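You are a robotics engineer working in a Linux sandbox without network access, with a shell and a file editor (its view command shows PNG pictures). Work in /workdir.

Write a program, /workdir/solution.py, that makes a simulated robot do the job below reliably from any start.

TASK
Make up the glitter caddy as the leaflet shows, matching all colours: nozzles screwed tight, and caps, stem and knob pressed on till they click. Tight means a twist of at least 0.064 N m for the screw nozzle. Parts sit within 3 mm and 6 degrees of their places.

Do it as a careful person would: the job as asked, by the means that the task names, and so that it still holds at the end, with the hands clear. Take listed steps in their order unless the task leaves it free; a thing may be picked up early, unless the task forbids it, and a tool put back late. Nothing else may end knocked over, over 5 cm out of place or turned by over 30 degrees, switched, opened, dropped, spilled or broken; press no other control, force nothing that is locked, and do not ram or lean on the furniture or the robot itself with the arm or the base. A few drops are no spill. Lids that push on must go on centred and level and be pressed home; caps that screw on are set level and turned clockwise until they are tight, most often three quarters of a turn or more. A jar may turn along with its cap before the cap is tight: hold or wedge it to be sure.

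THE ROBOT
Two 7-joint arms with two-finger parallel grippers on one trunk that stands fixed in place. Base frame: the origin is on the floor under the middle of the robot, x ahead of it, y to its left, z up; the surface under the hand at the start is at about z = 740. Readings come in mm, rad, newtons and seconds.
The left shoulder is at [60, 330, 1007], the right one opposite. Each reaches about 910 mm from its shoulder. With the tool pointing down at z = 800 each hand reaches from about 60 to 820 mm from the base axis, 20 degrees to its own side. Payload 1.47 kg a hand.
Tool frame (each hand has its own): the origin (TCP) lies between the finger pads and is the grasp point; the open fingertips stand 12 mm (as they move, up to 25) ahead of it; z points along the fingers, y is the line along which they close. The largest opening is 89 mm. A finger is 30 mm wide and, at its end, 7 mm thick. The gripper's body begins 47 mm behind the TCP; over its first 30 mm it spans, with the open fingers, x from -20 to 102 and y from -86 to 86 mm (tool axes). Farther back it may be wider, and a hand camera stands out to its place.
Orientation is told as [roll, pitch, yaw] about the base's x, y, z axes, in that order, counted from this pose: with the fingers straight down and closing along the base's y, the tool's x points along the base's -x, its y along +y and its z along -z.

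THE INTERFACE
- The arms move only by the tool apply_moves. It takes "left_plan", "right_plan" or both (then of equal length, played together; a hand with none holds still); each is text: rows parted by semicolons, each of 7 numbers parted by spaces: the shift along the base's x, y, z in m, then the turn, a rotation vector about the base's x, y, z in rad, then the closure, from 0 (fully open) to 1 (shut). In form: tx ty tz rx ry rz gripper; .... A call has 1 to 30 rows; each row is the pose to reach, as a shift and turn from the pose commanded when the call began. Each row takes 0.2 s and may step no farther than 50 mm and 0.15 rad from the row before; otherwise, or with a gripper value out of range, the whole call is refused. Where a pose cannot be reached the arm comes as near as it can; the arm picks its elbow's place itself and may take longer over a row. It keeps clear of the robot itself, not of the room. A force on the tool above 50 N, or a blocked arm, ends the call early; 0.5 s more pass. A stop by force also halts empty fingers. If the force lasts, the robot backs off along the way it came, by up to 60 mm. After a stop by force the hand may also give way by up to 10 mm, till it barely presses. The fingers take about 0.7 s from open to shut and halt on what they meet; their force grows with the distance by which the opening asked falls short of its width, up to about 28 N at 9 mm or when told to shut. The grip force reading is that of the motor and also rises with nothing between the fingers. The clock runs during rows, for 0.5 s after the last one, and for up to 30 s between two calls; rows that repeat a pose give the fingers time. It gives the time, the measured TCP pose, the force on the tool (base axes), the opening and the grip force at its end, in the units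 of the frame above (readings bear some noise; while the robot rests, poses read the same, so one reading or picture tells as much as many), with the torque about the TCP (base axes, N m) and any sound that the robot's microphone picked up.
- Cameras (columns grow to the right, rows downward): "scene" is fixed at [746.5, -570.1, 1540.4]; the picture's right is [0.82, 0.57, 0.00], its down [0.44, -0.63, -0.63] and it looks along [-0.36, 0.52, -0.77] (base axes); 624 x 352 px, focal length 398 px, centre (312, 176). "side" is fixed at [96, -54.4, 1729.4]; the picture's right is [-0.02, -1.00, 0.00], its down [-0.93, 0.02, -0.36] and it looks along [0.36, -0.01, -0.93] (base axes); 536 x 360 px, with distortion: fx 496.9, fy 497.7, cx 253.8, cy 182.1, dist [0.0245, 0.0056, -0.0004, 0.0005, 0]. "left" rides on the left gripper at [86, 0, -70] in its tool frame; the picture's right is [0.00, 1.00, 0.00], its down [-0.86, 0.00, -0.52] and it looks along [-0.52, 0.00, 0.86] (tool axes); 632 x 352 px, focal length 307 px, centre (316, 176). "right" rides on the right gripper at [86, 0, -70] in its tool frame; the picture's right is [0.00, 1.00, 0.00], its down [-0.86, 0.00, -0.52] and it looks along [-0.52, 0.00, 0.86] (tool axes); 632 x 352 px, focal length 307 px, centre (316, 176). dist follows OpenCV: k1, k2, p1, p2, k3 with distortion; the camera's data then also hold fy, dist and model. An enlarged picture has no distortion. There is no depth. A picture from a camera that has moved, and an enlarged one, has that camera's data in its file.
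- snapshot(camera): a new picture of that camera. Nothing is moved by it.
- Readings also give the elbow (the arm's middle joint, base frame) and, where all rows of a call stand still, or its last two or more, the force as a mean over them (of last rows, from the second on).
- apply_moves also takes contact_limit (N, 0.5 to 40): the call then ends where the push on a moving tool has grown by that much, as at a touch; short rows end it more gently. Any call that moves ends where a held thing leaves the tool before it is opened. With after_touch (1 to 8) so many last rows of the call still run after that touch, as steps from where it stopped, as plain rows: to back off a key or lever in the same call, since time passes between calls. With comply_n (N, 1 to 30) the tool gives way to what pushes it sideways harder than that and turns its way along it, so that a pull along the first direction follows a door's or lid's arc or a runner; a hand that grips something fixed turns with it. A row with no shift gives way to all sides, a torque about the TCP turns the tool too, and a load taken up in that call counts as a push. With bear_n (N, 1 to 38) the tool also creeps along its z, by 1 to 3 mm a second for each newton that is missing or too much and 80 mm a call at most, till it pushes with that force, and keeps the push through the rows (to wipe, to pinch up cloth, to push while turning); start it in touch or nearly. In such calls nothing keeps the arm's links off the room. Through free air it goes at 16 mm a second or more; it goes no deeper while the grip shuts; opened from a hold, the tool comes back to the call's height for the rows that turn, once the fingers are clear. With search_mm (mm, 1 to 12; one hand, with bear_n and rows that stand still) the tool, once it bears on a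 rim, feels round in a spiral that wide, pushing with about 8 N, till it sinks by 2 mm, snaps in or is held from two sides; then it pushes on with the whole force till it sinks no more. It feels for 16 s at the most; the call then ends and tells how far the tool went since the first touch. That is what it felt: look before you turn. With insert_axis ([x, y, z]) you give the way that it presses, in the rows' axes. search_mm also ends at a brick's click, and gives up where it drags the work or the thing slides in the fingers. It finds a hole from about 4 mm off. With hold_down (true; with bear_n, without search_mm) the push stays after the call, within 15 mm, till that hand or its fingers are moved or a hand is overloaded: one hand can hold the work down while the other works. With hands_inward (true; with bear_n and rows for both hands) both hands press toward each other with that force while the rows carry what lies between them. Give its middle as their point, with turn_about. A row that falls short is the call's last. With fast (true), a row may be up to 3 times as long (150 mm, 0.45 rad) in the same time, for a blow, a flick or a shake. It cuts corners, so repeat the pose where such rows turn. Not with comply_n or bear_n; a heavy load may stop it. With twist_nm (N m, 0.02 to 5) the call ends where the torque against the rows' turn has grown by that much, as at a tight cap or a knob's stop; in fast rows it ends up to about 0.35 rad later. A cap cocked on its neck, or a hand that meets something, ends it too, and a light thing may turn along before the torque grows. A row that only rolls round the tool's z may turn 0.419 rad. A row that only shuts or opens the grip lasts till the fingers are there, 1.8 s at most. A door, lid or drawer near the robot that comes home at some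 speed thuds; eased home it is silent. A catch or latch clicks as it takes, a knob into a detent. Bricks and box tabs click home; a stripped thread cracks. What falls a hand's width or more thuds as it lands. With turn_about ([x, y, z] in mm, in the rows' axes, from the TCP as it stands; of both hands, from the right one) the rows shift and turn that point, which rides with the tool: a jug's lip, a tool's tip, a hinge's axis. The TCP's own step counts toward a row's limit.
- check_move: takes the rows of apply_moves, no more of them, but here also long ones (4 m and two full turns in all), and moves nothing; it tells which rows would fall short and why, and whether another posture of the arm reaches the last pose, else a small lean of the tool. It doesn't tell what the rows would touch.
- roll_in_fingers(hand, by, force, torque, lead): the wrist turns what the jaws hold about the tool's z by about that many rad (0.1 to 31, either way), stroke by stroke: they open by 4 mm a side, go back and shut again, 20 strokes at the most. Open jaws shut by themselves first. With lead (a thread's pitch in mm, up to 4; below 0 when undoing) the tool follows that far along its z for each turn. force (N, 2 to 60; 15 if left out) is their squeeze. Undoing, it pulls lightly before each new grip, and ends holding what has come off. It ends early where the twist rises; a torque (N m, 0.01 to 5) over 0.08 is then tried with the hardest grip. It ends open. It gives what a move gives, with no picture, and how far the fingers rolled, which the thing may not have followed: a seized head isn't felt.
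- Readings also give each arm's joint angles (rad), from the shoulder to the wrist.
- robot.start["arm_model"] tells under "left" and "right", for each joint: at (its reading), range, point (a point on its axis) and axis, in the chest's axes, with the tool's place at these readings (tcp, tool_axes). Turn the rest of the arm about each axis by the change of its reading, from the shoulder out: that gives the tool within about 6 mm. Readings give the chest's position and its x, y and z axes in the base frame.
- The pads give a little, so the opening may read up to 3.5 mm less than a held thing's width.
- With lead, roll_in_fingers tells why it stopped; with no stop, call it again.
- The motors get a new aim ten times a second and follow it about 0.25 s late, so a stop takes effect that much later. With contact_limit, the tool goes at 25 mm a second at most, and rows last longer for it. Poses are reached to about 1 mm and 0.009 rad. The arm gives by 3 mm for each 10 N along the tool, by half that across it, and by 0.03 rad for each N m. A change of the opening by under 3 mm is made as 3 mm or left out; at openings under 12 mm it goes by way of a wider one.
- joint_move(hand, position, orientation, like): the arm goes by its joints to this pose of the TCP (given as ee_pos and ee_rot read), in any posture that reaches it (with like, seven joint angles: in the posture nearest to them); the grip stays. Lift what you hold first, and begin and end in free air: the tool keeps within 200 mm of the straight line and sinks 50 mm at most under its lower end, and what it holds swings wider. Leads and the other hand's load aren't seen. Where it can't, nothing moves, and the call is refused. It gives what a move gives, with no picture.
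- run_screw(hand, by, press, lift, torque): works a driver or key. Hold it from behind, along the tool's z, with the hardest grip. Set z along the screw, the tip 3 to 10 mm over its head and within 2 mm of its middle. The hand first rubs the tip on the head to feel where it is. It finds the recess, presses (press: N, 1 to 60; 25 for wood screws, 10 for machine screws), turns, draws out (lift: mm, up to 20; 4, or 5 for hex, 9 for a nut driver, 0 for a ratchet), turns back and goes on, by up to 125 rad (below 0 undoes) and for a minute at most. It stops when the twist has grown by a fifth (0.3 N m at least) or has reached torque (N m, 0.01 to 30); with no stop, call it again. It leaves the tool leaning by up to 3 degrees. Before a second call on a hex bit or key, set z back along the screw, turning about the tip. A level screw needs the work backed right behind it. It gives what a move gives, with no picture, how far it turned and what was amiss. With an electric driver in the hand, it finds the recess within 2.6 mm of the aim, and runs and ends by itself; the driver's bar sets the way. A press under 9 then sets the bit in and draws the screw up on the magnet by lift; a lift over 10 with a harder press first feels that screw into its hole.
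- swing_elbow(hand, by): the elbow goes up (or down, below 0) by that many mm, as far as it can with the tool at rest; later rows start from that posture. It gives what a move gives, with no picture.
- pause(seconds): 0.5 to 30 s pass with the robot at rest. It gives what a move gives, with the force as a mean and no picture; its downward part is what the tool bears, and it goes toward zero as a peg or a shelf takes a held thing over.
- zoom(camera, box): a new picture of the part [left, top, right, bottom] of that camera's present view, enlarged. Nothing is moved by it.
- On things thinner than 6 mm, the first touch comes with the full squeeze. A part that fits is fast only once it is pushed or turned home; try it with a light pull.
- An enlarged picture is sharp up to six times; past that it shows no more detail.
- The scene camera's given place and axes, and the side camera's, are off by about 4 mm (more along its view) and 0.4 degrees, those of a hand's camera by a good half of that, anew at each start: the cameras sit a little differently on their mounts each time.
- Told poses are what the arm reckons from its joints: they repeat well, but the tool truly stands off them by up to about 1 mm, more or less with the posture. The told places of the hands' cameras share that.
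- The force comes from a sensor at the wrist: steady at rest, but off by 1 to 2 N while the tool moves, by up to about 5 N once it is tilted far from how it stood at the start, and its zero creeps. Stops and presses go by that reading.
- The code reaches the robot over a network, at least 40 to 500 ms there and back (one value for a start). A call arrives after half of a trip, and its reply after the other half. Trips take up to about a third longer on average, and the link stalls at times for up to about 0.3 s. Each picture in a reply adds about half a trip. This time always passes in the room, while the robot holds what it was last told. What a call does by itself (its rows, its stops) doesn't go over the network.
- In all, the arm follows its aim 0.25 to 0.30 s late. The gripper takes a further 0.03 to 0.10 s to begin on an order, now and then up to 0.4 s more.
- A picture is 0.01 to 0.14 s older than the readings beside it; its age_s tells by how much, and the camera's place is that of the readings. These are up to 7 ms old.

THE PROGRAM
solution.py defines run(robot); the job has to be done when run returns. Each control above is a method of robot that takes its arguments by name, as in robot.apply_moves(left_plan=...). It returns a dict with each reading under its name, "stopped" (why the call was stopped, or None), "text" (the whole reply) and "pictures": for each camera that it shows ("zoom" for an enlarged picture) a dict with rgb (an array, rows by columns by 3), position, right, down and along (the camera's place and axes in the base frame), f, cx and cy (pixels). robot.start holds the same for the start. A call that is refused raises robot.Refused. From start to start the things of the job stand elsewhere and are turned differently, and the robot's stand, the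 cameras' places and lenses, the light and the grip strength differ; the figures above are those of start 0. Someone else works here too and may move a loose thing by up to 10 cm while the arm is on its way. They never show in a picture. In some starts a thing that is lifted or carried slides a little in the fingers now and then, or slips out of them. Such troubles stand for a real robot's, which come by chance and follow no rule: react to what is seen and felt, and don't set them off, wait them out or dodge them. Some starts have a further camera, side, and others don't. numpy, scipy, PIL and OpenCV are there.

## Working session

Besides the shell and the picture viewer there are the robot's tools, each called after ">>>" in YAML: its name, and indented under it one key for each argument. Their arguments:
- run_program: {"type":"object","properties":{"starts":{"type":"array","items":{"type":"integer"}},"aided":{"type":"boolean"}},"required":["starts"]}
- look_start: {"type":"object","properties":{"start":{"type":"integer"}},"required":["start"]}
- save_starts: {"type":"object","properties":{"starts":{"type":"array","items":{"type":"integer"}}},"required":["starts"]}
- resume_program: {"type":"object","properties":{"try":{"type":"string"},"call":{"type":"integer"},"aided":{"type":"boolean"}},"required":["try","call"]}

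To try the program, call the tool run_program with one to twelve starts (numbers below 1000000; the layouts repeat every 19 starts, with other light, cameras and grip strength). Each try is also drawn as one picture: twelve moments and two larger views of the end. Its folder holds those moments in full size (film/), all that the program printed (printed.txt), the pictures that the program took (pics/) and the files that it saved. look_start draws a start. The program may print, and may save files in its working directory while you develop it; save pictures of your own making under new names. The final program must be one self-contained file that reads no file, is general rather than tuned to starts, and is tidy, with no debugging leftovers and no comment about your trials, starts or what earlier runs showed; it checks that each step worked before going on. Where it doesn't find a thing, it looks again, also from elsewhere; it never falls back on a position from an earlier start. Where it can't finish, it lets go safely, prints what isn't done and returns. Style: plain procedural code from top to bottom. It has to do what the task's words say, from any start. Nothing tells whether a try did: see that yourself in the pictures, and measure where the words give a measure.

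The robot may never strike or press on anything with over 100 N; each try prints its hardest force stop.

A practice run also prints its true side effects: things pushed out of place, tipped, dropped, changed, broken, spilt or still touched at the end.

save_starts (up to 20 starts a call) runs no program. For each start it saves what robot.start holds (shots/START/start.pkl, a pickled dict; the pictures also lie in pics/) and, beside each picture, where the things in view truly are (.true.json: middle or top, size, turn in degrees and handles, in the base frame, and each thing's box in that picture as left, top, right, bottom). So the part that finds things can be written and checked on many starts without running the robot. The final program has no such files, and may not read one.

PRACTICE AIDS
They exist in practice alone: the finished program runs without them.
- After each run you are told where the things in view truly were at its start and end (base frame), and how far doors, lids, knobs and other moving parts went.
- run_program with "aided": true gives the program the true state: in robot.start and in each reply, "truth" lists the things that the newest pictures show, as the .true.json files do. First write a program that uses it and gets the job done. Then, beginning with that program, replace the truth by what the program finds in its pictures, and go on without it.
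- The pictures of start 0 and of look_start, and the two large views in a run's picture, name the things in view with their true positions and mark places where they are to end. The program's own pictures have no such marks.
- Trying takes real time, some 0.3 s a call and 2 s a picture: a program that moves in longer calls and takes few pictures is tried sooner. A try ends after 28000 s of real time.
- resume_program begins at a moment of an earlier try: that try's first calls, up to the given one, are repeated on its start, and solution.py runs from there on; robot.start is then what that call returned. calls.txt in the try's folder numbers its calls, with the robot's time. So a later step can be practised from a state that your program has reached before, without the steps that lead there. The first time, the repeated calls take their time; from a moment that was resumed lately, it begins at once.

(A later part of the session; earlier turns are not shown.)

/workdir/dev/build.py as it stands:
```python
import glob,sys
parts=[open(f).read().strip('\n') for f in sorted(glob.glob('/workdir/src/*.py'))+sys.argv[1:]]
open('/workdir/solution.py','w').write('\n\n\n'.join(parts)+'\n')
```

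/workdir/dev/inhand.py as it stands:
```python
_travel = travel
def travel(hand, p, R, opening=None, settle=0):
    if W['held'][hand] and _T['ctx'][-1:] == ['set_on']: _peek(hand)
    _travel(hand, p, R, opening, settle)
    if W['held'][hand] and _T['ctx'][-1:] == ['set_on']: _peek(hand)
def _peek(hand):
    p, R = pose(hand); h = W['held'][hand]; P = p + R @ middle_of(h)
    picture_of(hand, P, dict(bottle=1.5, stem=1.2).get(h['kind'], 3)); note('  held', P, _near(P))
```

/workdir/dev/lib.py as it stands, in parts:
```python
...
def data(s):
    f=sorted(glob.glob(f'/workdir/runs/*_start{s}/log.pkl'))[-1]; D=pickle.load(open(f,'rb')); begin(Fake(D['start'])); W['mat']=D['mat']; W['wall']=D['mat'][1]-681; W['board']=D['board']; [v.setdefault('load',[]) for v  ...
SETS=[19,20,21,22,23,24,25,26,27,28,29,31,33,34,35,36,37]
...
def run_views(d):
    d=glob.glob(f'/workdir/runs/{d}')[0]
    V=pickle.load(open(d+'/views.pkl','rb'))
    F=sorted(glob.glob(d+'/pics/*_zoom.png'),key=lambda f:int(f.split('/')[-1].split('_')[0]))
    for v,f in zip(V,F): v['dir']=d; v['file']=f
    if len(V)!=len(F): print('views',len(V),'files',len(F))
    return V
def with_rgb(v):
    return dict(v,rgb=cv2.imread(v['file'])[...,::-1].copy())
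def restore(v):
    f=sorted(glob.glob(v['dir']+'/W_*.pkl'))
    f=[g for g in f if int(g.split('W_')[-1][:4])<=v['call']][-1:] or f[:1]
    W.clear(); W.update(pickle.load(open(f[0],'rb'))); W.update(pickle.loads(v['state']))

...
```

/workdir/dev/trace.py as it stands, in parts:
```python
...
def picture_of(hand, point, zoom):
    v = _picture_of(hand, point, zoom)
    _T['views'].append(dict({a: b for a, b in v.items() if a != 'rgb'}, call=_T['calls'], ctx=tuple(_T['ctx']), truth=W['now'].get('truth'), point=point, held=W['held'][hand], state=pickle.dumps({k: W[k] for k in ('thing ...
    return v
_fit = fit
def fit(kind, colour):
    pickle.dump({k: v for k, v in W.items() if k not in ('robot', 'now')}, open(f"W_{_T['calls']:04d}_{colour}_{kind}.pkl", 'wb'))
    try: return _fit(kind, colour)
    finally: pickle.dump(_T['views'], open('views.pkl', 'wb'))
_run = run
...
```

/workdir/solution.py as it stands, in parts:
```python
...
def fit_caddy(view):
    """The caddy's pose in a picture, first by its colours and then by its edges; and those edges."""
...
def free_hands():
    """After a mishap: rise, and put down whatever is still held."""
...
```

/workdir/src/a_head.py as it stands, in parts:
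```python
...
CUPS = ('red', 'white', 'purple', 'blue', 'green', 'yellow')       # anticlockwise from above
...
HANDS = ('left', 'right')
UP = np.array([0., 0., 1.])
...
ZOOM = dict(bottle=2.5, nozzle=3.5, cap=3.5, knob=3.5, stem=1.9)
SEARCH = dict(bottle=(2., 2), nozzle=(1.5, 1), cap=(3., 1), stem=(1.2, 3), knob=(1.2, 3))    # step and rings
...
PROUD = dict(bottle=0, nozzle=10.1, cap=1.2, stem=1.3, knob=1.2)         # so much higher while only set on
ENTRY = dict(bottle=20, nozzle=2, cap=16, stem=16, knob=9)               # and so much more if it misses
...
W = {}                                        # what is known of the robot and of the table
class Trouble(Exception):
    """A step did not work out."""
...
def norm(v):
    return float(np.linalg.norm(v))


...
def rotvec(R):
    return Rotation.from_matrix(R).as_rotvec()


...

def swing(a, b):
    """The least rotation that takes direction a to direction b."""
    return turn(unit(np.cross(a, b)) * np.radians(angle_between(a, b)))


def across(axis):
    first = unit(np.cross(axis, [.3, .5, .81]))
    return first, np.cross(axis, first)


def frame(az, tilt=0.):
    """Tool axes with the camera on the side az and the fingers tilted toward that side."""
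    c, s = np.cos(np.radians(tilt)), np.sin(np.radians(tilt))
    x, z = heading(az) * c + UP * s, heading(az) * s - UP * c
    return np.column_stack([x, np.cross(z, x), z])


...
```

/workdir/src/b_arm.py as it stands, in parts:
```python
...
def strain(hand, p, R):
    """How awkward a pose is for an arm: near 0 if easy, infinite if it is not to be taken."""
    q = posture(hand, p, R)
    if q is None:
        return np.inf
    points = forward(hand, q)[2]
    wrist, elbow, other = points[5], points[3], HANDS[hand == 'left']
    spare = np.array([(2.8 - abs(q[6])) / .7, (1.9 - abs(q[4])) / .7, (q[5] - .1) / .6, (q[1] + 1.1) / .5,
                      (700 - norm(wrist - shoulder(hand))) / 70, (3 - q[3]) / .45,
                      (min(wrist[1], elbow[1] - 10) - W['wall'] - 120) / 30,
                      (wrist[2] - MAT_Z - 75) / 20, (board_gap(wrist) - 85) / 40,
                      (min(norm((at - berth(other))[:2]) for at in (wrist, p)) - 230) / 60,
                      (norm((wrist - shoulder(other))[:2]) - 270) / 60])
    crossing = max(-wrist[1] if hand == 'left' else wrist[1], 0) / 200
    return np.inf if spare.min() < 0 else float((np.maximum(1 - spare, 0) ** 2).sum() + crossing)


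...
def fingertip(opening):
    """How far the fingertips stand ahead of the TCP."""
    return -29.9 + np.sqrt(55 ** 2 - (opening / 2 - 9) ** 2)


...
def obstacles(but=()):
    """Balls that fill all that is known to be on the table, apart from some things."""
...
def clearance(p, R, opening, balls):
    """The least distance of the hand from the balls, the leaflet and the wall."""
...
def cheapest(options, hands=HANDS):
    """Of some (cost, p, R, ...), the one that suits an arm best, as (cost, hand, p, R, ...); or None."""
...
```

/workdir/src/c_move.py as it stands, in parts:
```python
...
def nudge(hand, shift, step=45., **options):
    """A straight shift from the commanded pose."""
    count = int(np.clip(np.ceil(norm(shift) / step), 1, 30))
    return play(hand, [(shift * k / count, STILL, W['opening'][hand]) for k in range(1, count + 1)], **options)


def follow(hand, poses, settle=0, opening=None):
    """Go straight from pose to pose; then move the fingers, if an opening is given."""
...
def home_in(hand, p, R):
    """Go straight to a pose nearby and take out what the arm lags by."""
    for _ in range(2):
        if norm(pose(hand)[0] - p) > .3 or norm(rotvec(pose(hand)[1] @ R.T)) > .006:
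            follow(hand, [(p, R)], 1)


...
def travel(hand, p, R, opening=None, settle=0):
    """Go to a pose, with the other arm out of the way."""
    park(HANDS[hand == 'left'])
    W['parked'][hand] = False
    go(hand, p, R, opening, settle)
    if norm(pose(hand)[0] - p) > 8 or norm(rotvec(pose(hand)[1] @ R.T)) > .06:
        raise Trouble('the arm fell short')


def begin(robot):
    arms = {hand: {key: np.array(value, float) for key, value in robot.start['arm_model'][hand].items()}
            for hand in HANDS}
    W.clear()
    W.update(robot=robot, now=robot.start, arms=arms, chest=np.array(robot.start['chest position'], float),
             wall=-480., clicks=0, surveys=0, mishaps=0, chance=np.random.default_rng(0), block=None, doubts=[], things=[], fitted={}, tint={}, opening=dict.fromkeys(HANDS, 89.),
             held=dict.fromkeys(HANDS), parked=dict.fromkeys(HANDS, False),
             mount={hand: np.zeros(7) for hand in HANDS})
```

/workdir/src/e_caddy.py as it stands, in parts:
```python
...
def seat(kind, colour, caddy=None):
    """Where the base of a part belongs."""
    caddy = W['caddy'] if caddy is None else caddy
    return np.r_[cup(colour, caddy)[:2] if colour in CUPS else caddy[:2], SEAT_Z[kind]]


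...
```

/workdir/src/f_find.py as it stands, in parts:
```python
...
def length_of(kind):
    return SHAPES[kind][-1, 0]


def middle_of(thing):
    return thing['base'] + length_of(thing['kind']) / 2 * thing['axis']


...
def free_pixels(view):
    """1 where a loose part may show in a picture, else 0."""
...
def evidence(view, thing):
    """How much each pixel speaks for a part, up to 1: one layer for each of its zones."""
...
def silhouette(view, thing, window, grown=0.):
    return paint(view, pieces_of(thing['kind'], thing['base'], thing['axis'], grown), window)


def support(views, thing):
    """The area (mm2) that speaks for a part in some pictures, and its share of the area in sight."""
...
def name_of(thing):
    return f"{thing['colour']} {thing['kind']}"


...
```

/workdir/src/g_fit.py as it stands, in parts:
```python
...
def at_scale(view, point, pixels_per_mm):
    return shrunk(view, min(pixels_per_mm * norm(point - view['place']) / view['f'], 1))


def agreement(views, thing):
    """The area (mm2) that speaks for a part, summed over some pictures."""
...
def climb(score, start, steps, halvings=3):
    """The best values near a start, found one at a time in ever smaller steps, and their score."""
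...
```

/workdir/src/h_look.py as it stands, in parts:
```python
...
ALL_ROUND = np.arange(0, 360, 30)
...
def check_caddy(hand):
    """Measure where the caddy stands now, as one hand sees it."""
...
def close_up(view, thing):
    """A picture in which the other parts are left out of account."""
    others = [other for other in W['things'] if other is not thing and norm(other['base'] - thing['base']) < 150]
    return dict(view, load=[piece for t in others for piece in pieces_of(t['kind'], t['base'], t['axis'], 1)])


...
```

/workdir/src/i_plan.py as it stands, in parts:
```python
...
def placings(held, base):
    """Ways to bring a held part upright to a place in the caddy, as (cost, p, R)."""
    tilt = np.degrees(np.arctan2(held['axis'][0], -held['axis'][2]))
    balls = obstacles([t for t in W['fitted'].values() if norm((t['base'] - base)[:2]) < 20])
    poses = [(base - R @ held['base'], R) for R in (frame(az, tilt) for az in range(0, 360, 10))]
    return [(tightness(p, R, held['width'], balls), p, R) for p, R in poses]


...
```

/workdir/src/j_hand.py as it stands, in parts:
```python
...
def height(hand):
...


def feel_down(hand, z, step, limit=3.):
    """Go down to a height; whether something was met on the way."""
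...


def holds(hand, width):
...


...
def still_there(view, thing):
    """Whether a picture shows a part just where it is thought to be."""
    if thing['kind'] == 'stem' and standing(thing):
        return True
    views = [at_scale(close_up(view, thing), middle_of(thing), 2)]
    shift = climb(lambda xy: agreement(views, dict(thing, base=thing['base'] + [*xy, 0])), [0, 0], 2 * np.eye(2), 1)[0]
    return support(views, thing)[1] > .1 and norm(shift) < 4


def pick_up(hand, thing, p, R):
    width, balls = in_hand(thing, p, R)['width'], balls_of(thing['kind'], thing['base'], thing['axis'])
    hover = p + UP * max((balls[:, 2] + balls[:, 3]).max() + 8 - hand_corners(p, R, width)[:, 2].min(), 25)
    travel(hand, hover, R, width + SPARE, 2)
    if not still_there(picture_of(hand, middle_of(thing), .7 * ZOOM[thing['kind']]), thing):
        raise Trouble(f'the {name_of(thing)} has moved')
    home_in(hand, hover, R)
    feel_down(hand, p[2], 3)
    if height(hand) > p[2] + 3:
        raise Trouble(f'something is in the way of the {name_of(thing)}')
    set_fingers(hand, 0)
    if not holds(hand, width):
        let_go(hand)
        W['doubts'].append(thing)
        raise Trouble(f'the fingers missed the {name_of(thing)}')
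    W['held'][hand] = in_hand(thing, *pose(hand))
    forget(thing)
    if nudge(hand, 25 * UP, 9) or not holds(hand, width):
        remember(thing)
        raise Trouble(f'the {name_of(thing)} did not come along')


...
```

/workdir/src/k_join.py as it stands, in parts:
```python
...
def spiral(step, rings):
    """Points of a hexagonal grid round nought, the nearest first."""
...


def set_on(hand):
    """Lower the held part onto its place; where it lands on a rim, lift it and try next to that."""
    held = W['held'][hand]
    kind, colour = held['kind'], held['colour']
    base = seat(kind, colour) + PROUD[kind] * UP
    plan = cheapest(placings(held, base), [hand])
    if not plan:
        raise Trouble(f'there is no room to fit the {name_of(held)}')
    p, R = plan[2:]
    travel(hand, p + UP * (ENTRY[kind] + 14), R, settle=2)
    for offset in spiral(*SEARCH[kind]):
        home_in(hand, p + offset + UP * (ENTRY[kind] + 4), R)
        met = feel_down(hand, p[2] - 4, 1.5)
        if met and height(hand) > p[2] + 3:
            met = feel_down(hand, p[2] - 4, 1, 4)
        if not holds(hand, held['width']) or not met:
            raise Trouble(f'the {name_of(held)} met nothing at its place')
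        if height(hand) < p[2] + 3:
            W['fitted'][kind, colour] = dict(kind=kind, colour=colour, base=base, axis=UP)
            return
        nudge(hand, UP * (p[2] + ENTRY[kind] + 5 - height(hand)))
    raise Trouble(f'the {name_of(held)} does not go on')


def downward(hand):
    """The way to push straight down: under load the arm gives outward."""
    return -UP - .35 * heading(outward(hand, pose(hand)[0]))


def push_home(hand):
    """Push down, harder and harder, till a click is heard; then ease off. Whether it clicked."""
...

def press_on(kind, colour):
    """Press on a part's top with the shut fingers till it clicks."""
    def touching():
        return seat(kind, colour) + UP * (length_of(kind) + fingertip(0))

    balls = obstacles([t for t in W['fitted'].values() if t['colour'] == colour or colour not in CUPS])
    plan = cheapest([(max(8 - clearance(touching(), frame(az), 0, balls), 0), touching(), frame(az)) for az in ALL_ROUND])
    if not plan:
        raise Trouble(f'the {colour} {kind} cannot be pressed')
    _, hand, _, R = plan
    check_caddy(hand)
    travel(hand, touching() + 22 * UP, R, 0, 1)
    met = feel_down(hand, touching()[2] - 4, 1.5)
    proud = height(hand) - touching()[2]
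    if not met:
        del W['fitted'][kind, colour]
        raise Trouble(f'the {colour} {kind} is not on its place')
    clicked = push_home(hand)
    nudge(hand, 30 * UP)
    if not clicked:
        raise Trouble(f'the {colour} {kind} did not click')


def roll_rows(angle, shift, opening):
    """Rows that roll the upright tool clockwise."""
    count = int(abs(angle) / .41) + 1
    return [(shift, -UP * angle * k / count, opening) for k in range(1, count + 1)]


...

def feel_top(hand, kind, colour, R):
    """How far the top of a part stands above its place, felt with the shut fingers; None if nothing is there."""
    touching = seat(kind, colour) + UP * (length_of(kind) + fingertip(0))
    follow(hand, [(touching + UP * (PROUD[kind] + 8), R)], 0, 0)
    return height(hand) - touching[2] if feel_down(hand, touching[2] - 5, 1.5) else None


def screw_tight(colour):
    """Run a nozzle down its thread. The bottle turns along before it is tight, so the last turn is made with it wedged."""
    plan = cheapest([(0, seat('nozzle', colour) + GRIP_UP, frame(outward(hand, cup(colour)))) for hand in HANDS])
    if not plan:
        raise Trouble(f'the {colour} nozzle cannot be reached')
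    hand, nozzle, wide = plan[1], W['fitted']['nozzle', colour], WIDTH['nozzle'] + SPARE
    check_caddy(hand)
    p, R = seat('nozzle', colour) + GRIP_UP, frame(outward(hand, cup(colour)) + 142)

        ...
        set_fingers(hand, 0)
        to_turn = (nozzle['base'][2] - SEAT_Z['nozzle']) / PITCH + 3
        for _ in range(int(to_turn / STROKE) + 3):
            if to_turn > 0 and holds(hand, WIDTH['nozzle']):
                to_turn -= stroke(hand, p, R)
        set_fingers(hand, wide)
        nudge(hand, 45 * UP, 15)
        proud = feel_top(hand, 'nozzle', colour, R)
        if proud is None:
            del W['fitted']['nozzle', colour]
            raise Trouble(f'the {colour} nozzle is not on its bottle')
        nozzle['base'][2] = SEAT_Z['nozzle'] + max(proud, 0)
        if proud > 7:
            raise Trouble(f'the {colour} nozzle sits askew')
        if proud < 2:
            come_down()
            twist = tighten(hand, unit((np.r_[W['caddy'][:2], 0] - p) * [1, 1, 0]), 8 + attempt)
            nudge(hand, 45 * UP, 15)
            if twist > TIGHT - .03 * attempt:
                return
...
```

```bash
cd /workdir && grep -E "survey" runs/025_start6*/trace.txt | cut -c1-100; cat > /tmp/edit3.py <<'EOF'
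def sub(path, old, new, count=1):
    s=open(path).read()
    assert old in s, (path, old[:60])
    open(path,'w').write(s.replace(old,new,count))
sub('src/j_hand.py','''    views = [at_scale(close_up(view, thing), middle_of(thing), 2)]
    shift = climb(lambda xy: agreement(views, dict(thing, base=thing['base'] + [*xy, 0])), [0, 0], 2 * np.eye(2), 1)[0]
    return support(views, thing)[1] > .1 and norm(shift) < 4
''','''    view = at_scale(close_up(view, thing), middle_of(thing), 2)
    shift = climb(lambda xy: agreement([view], dict(thing, base=thing['base'] + [*xy, 0])), [0, 0], 2 * np.eye(2), 1)[0]
    body = silhouette(view, thing, None) * free_pixels(view)
    global DBG; DBG = (body * (evidence(view, thing)[..., 0] > 0)).sum() / body.sum(), norm(shift), body.sum()
    return (body * (evidence(view, thing)[..., 0] > 0)).sum() >= .15 * body.sum() and norm(shift) < 4
''')
EOF
python /tmp/edit3.py; cat > dev/t23.py <<'EOF'
from lib import *
import lib
for s in sys.argv[1:]:
  V=run_views(s)
  for v in V:
    if v['ctx'][-1]!='pick_up': continue
    restore(v); t=min(W['things'],key=lambda t:norm(middle_of(t)-v['point'])); v=with_rgb(v)
    if t['kind']=='stem': continue
    r=still_there(v,t); a=lib.DBG
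    far=[]
    for d in ((0,35),(0,-35)):
        t0=t['base'].copy(); t['base']=t0+v['tool'][1][:,1]*d[1]; far.append((still_there(v,t),round(lib.DBG[0],2))); t['base']=t0
    if not r or a[0]<.5 or a[1]>2.5 or any(f[0] for f in far): print(s,v['call'],name_of(t),r,np.array(a),far)
EOF
cd dev && python t23.py 025_start60 025_start61 025_start62 025_start63
```

```text
runs/025_start60/trace.txt:   62.2 #37   survey
runs/025_start61/trace.txt:   57.7 #37   survey
runs/025_start62/trace.txt:   59.1 #37   survey
runs/025_start63/trace.txt:   55.9 #36   survey
025_start60 189 white bottle True [   0.44    1.   4247.22] [(np.False_, np.float32(0.0)), (np.False_, np.float32(0.01))]
025_start60 300 green nozzle True [   0.99    0.   1796.56] [(True, np.float32(nan)), (True, np.float32(nan))]
025_start60 415 yellow nozzle True [   0.87    2.   1798.89] [(True, np.float32(nan)), (True, np.float32(nan))]
025_start60 460 yellow nozzle True [   0.87    1.   1793.  ] [(True, np.float32(nan)), (True, np.float32(nan))]
025_start60 518 yellow nozzle True [   0.86    2.24 1795.57] [(True, np.float32(nan)), (True, np.float32(nan))]
025_start60 631 red nozzle True [   0.99    0.   1804.67] [(True, np.float32(nan)), (True, np.float32(nan))]
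025_start60 765 white nozzle True [   0.89    1.   1800.  ] [(True, np.float32(nan)), (True, np.float32(nan))]
025_start60 877 purple nozzle True [   0.98    0.   1811.99] [(True, np.float32(nan)), (True, np.float32(nan))]
025_start60 1043 blue nozzle True [   1.      0.   1808.77] [(True, np.float32(nan)), (True, np.float32(nan))]
025_start60 1153 green cap True [   0.89    1.41 1285.23] [(True, np.float32(nan)), (True, np.float32(nan))]
025_start60 1219 yellow cap True [   0.95    0.   1316.44] [(True, np.float32(nan)), (True, np.float32(nan))]
025_start60 1285 red cap True [   0.98    0.   1326.89] [(True, np.float32(nan)), (True, np.float32(nan))]
025_start60 1331 white cap True [   0.88    0.   1276.56] [(True, np.float32(nan)), (True, np.float32(nan))]
025_start60 1381 purple cap True [   0.97    1.   1289.  ] [(True, np.float32(nan)), (True, np.float32(nan))]
025_start60 1469 blue cap True [   0.97    1.   1291.78] [(True, np.float32(nan)), (True, np.float32(nan))]
025_start61 297 green nozzle True [   0.98    1.   1809.89] [(True, np.float32(nan)), (True, np.float32(nan))]
025_start61 477 yellow nozzle True [   0.96    1.   1879.99] [(True, np.float32(nan)), (True, np.float32(nan))]
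025_start61 651 red nozzle True [   0.98    0.   1807.22] [(True, np.float32(nan)), (True, np.float32(nan))]
025_start61 818 white nozzle True [   0.41    1.   1675.1 ] [(np.False_, np.float32(0.0)), (np.False_, np.float32(0.0))]
025_start61 831 white nozzle True [   0.36    2.24 1588.8 ] [(np.False_, np.float32(0.0)), (np.False_, np.float32(0.0))]
025_start61 868 white nozzle True [   0.41    1.   1673.89] [(np.False_, np.float32(0.0)), (np.False_, np.float32(0.0))]
025_start61 882 white nozzle True [   0.4    0.  1673.9] [(np.False_, np.float32(0.0)), (np.False_, np.float32(0.0))]
025_start61 893 white nozzle True [   0.4     0.   1806.68] [(np.False_, np.float32(0.0)), (np.False_, np.float32(0.0))]
025_start61 906 white nozzle False [   0.49    5.1  1547.67] [(np.False_, np.float32(0.0)), (np.False_, np.float32(0.0))]
025_start62 317 green nozzle True [   1.    0. 1789.] [(True, np.float32(nan)), (True, np.float32(nan))]
025_start62 491 yellow nozzle True [   0.98    0.   1786.78] [(True, np.float32(nan)), (True, np.float32(nan))]
025_start62 643 red nozzle True [   0.95    1.   1715.22] [(True, np.float32(nan)), (True, np.float32(nan))]
025_start62 753 white nozzle False [   0.25    4.47 1765.54] [(np.False_, np.float32(0.0)), (np.False_, np.float32(0.0))]
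025_start62 765 white nozzle False [   0.22    5.39 1762.78] [(np.False_, np.float32(0.0)), (np.False_, np.float32(0.0))]
025_start62 778 white nozzle True [   0.33    2.24 1806.35] [(np.False_, np.float32(0.0)), (np.False_, np.float32(0.0))]
025_start62 791 white nozzle True [   0.35    2.   1804.68] [(np.False_, np.float32(0.0)), (np.False_, np.float32(0.0))]
025_start62 805 white nozzle False [   0.22    5.39 1763.36] [(np.False_, np.float32(0.0)), (np.False_, np.float32(0.0))]
025_start62 817 white nozzle False [   0.25    5.66 1779.11] [(np.False_, np.float32(0.0)), (np.False_, np.float32(0.0))]
025_start62 831 white nozzle True [   0.35    3.   1795.24] [(np.False_, np.float32(0.0)), (np.False_, np.float32(0.0))]
025_start62 843 white nozzle True [   0.31    3.16 1788.77] [(np.False_, np.float32(0.0)), (np.False_, np.float32(0.0))]
025_start63 152 white bottle True [   0.31    0.   4211.45] [(np.False_, np.float32(0.0)), (np.False_, np.float32(0.0))]
025_start63 243 green nozzle True [   0.99    0.   1788.88] [(True, np.float32(nan)), (True, np.float32(nan))]
025_start63 389 yellow nozzle True [   0.82    2.24 1794.45] [(True, np.float32(nan)), (True, np.float32(nan))]
025_start63 566 red nozzle True [   0.91    1.   1791.67] [(True, np.float32(nan)), (True, np.float32(nan))]
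025_start63 672 white nozzle True [   0.35    0.   1673.11] [(np.False_, np.float32(0.0)), (np.False_, np.float32(0.0))]
025_start63 683 white nozzle False [   0.32    6.32 1463.89] [(np.False_, np.float32(0.0)), (np.False_, np.float32(0.0))]
025_start63 694 white nozzle True [   0.29    2.24 1580.66] [(np.False_, np.float32(0.0)), (np.False_, np.float32(0.0))]
025_start63 706 white nozzle False [   0.28    6.71 1676.35] [(np.False_, np.float32(0.0)), (np.False_, np.float32(0.0))]
025_start63 717 white nozzle True [   0.28    3.16 1583.11] [(np.False_, np.float32(0.0)), (np.False_, np.float32(0.0))]
025_start63 728 white nozzle False [   0.29    9.49 1461.22] [(np.False_, np.float32(0.0)), (np.False_, np.float32(0.0))]
025_start63 739 white nozzle True [   0.29    2.24 1582.42] [(np.False_, np.float32(0.0)), (np.False_, np.float32(0.0))]
025_start63 750 white nozzle False [   0.29   11.7  1475.32] [(np.False_, np.float32(0.0)), (np.False_, np.float32(0.0))]/workdir/src/j_hand.py:29: RuntimeWarning: invalid value encountered in scalar divide
  global DBG; DBG = (body * (evidence(view, thing)[..., 0] > 0)).sum() / body.sum(), norm(shift), body.sum()
```

```bash
cd /workdir && cat > /tmp/edit4.py <<'EOF'
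def sub(path, old, new, count=1):
    s=open(path).read()
    assert old in s, (path, old[:60])
    open(path,'w').write(s.replace(old,new,count))
s=open('src/j_hand.py').read()
a=s.index("    shift = climb(lambda xy: agreement([view]"); b=s.index("def pick_up")
s=s[:a]+'''    seen = evidence(view, thing)[..., 0] > 0

    def overlap(xy):
        return (silhouette(view, dict(thing, base=thing['base'] + [*xy, 0]), None) * seen).sum()

    in_sight = (silhouette(view, thing, None) * free_pixels(view)).sum()
    return overlap([0, 0]) >= max(.12 * in_sight, .7 * climb(overlap, [0, 0], 2 * np.eye(2), 0)[1])


'''+s[b:]
s=s.replace("""    if not still_there(picture_of(hand, middle_of(thing), .7 * ZOOM[thing['kind']]), thing):
        raise""","""    seen_again = any(name_of(t) == name_of(thing) and norm(t['base'] - thing['base']) < 2 for t in W['unseen'])
    if not seen_again and not still_there(picture_of(hand, middle_of(thing), .7 * ZOOM[thing['kind']]), thing):
        W['unseen'].append(thing)
        raise""")
open('src/j_hand.py','w').write(s)

sub('src/c_move.py',"""             wall=-480., clicks=0, surveys=0, mishaps=0, chance=np.random.default_rng(0), block=None, doubts=[], things=[], fitted={}, tint={}, opening=dict.fromkeys(HANDS, 89.),
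             held=dict.fromkeys(HANDS), parked=dict.fromkeys(HANDS, False),
             mount={hand: np.zeros(7) for hand in HANDS})""","""             opening=dict.fromkeys(HANDS, 89.), held=dict.fromkeys(HANDS), parked=dict.fromkeys(HANDS, False),
             mount={hand: np.zeros(7) for hand in HANDS}, tint={}, wall=-480., block=None, things=[], fitted={},
             doubts=[], unseen=[], shunned=[], clicks=0, surveys=0, mishaps=0, chance=np.random.default_rng(0))""")
sub('src/c_move.py',"""        raise Trouble('the arm fell short')""","""        W['shunned'].append((hand, p, R))
        raise Trouble('the arm fell short')""")
sub('src/b_arm.py',"""    if q is None:
        return np.inf
    points""","""    if q is None or any(hand == h and norm(p - at) < 60 and norm(rotvec(R @ Q.T)) < .35 for h, at, Q in W['shunned']):
        return np.inf
    points""")

s=open('src/k_join.py').read()
a=s.index("def set_on("); b=s.index("def downward(")
s=s[:a]+'''def set_on(hand):
    """Lower the held part onto its place; where it lands on a rim, lift it and try next to that."""
    held = W['held'][hand]
    kind, colour = held['kind'], held['colour']
    base = seat(kind, colour) + PROUD[kind] * UP
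    plan = cheapest(placings(held, base), [hand])
    if not plan:
        raise Trouble(f'there is no room to fit the {name_of(held)}')
    p, R = plan[2:]
    travel(hand, p + UP * (ENTRY[kind] + 16), R, settle=2)
    for offset in spiral(*SEARCH[kind]):
        home_in(hand, p + offset + UP * (ENTRY[kind] + 7), R)
        met = feel_down(hand, p[2] - 9, 1.5)
        if met and height(hand) > p[2] + 3:
            met = feel_down(hand, p[2] - 9, 1, 4)
        if not holds(hand, held['width']) or not met:
            raise Trouble(f'the {name_of(held)} met nothing at its place')
        if height(hand) < p[2] + max(ENTRY[kind] / 2, 5) or kind == 'nozzle':    # a nozzle would lift its bottle
            W['fitted'][kind, colour] = dict(kind=kind, colour=colour, base=base, axis=UP)
            return
        nudge(hand, UP * (p[2] + ENTRY[kind] + 8 - height(hand)))
    raise Trouble(f'the {name_of(held)} does not go on')


'''+s[b:]
a=s.index("def feel_top("); b=s.index("def screw_tight(")
s=s[:a]+s[b:]
a=s.index("def press_on("); b=s.index("def roll_rows(")
s=s[:a]+'''def touching(kind, colour):
    """Where the TCP is when the shut fingers touch the top of a part that is at home."""
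    return seat(kind, colour) + UP * (length_of(kind) + fingertip(0))


def feel_top(hand, kind, colour, R):
    """How far a part stands above its place, felt with the shut fingers."""
    follow(hand, [(touching(kind, colour) + UP * (PROUD[kind] + 12), R)], 0, 0)
    if not feel_down(hand, touching(kind, colour)[2] - 5, 1.5):
        del W['fitted'][kind, colour]
        raise Trouble(f'the {colour} {kind} is not on its place')
    return height(hand) - touching(kind, colour)[2]


def press_on(kind, colour):
    """Press on a part's top with the shut fingers till it clicks."""
    p, balls = touching(kind, colour), obstacles([t for t in W['fitted'].values() if t['colour'] == colour or colour not in CUPS])
    plan = cheapest([(max(8 - clearance(p, frame(az), 0, balls), 0), p, frame(az)) for az in ALL_ROUND])
    if not plan:
        raise Trouble(f'the {colour} {kind} cannot be pressed')
    _, hand, _, R = plan
    check_caddy(hand)
    travel(hand, touching(kind, colour) + 30 * UP, R, 0)
    feel_top(hand, kind, colour, R)
    clicked = push_home(hand)
    nudge(hand, 30 * UP)
    if not clicked:
        raise Trouble(f'the {colour} {kind} did not click')


'''+s[b:]
s=s.replace('''        if proud is None:
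            del W['fitted']['nozzle', colour]
            raise Trouble(f'the {colour} nozzle is not on its bottle')
''','')
open('src/k_join.py','w').write(s)
EOF
python /tmp/edit4.py; cat > dev/t23.py <<'EOF'
from lib import *
import lib
for s in sys.argv[1:]:
  V=run_views(s)
  for v in V:
    if v['ctx'][-1]!='pick_up': continue
    restore(v); t=min(W['things'],key=lambda t:norm(middle_of(t)-v['point'])); v=with_rgb(v)
    if t['kind']=='stem': continue
    r=still_there(v,t)
    far=[]
    for d in (-8,8,-20,20):
        t0=t['base'].copy(); t['base']=t0+v['tool'][1][:,1]*d; far.append(int(still_there(v,t))); t['base']=t0
    if not r or any(far): print(s,v['call'],name_of(t),r,far)
EOF
cd dev && python t23.py 025_start60 025_start61 025_start62 025_start63
```

```text
025_start60 128 red bottle True [1, 0, 0, 0]
025_start60 155 red bottle True [1, 0, 0, 0]
025_start60 242 blue bottle True [0, 1, 0, 0]
025_start61 123 red bottle True [0, 1, 0, 0]
025_start61 831 white nozzle True [0, 1, 0, 0]
025_start62 107 yellow bottle True [0, 1, 0, 0]
025_start62 134 red bottle True [1, 0, 0, 0]
025_start63 694 white nozzle True [0, 1, 0, 0]
025_start63 706 white nozzle True [0, 1, 0, 0]
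025_start63 717 white nozzle True [0, 1, 0, 0]
025_start63 728 white nozzle True [0, 1, 0, 0]
025_start63 739 white nozzle True [0, 1, 0, 0]
025_start63 750 white nozzle True [0, 1, 0, 0]
```

```bash
cd /workdir && python - <<'EOF'
s=open('dev/trace.py').read()
s=s.replace("""    try: return _fit(kind, colour)
""","""    need = dict(nozzle=('bottle', colour), cap=('nozzle', colour), knob=('stem', 'wood')).get(kind)
    if need and need not in W['fitted']: return
    try: return _fit(kind, colour)
    except Lost as e: print('LOST', e); free_hands()
""")
open('dev/trace.py','w').write(s)
EOF
python dev/build.py && python -m pyflakes solution.py 2>&1 | head; python - <<'EOF'
import ast,builtins
src=open('/workdir/solution.py').read(); t=ast.parse(src)
defined=set(dir(builtins))
for n in ast.walk(t):
    if isinstance(n,(ast.FunctionDef,ast.ClassDef)): defined.add(n.name)
    elif isinstance(n,ast.Name) and isinstance(n.ctx,ast.Store): defined.add(n.id)
    elif isinstance(n,ast.arg): defined.add(n.arg)
    elif isinstance(n,ast.alias): defined.add((n.asname or n.name).split('.')[0])
    elif isinstance(n,ast.ExceptHandler) and n.name: defined.add(n.name)
used={n.id for n in ast.walk(t) if isinstance(n,ast.Name) and isinstance(n.ctx,ast.Load)}
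print('undefined',used-defined)
top={n.name for n in t.body if isinstance(n,(ast.FunctionDef,ast.ClassDef))}|{x.id for n in t.body if isinstance(n,ast.Assign) for x in ast.walk(n) if isinstance(x,ast.Name) and isinstance(x.ctx,ast.Store)}
print('unused',top-used)
EOF
cd /workdir; cat > dev/lint.py <<'EOF'
import ast,builtins
src=open('/workdir/solution.py').read(); t=ast.parse(src)
defined=set(dir(builtins))
for n in ast.walk(t):
    if isinstance(n,(ast.FunctionDef,ast.ClassDef)): defined.add(n.name)
    elif isinstance(n,ast.Name) and isinstance(n.ctx,ast.Store): defined.add(n.id)
    elif isinstance(n,ast.arg): defined.add(n.arg)
    elif isinstance(n,ast.alias): defined.add((n.asname or n.name).split('.')[0])
    elif isinstance(n,ast.ExceptHandler) and n.name: defined.add(n.name)
used={n.id for n in ast.walk(t) if isinstance(n,ast.Name) and isinstance(n.ctx,ast.Load)}
print('undefined',used-defined)
top={n.name for n in t.body if isinstance(n,(ast.FunctionDef,ast.ClassDef))}|{x.id for n in t.body if isinstance(n,ast.Assign) for x in ast.walk(n) if isinstance(x,ast.Name) and isinstance(x.ctx,ast.Store)}
print('unused',top-used)
EOF
cat > dev/t24.py <<'EOF'
from lib import *
for s in SETS[:9]:
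    D=data(s); out=[]
    for h in HANDS:
        V=[v for v in D['log'] if v['name']=='cal' and v['hand']==h]
        for v in V:
            try: fit_caddy(v); out.append(1)
            except Trouble as e: out.append(str(e)[10:22])
    print(s,out)
EOF
cd dev && python t24.py
```

```text
python3.13: No module named pyflakes
undefined set()
unused {'swing', 'run'}
19 [1, 1, 1, 1, 1, 1, 1, 1, 1, 1]
20 [1, 1, 1, 1, 1]
21 [1, 1, 1, 1, 1]
22 [1, 1, 1, 1, 1]
23 [1, 1, 1, 1, 1, 1, 1, 1, 1, 1]
24 [1, 1, 1, 1, 1, 1, 1, 1, 1, 1]
25 [1, 1, 1, 1, 1, 1, 1, 1]
26 [1, 1, 1, 1, 1]
27 [1, 1, 1, 1, 1, 1, 1, 1, 1]
```

```bash
cd /workdir && python - <<'EOF'
s=open('src/a_head.py').read()
a=s.index('def swing('); b=s.index('def across(')
open('src/a_head.py','w').write(s[:a]+s[b:])
EOF
python dev/build.py dev/trace.py dev/inhand.py && python -c "import ast;ast.parse(open('/workdir/solution.py').read())"
```

```text
(no output)
```

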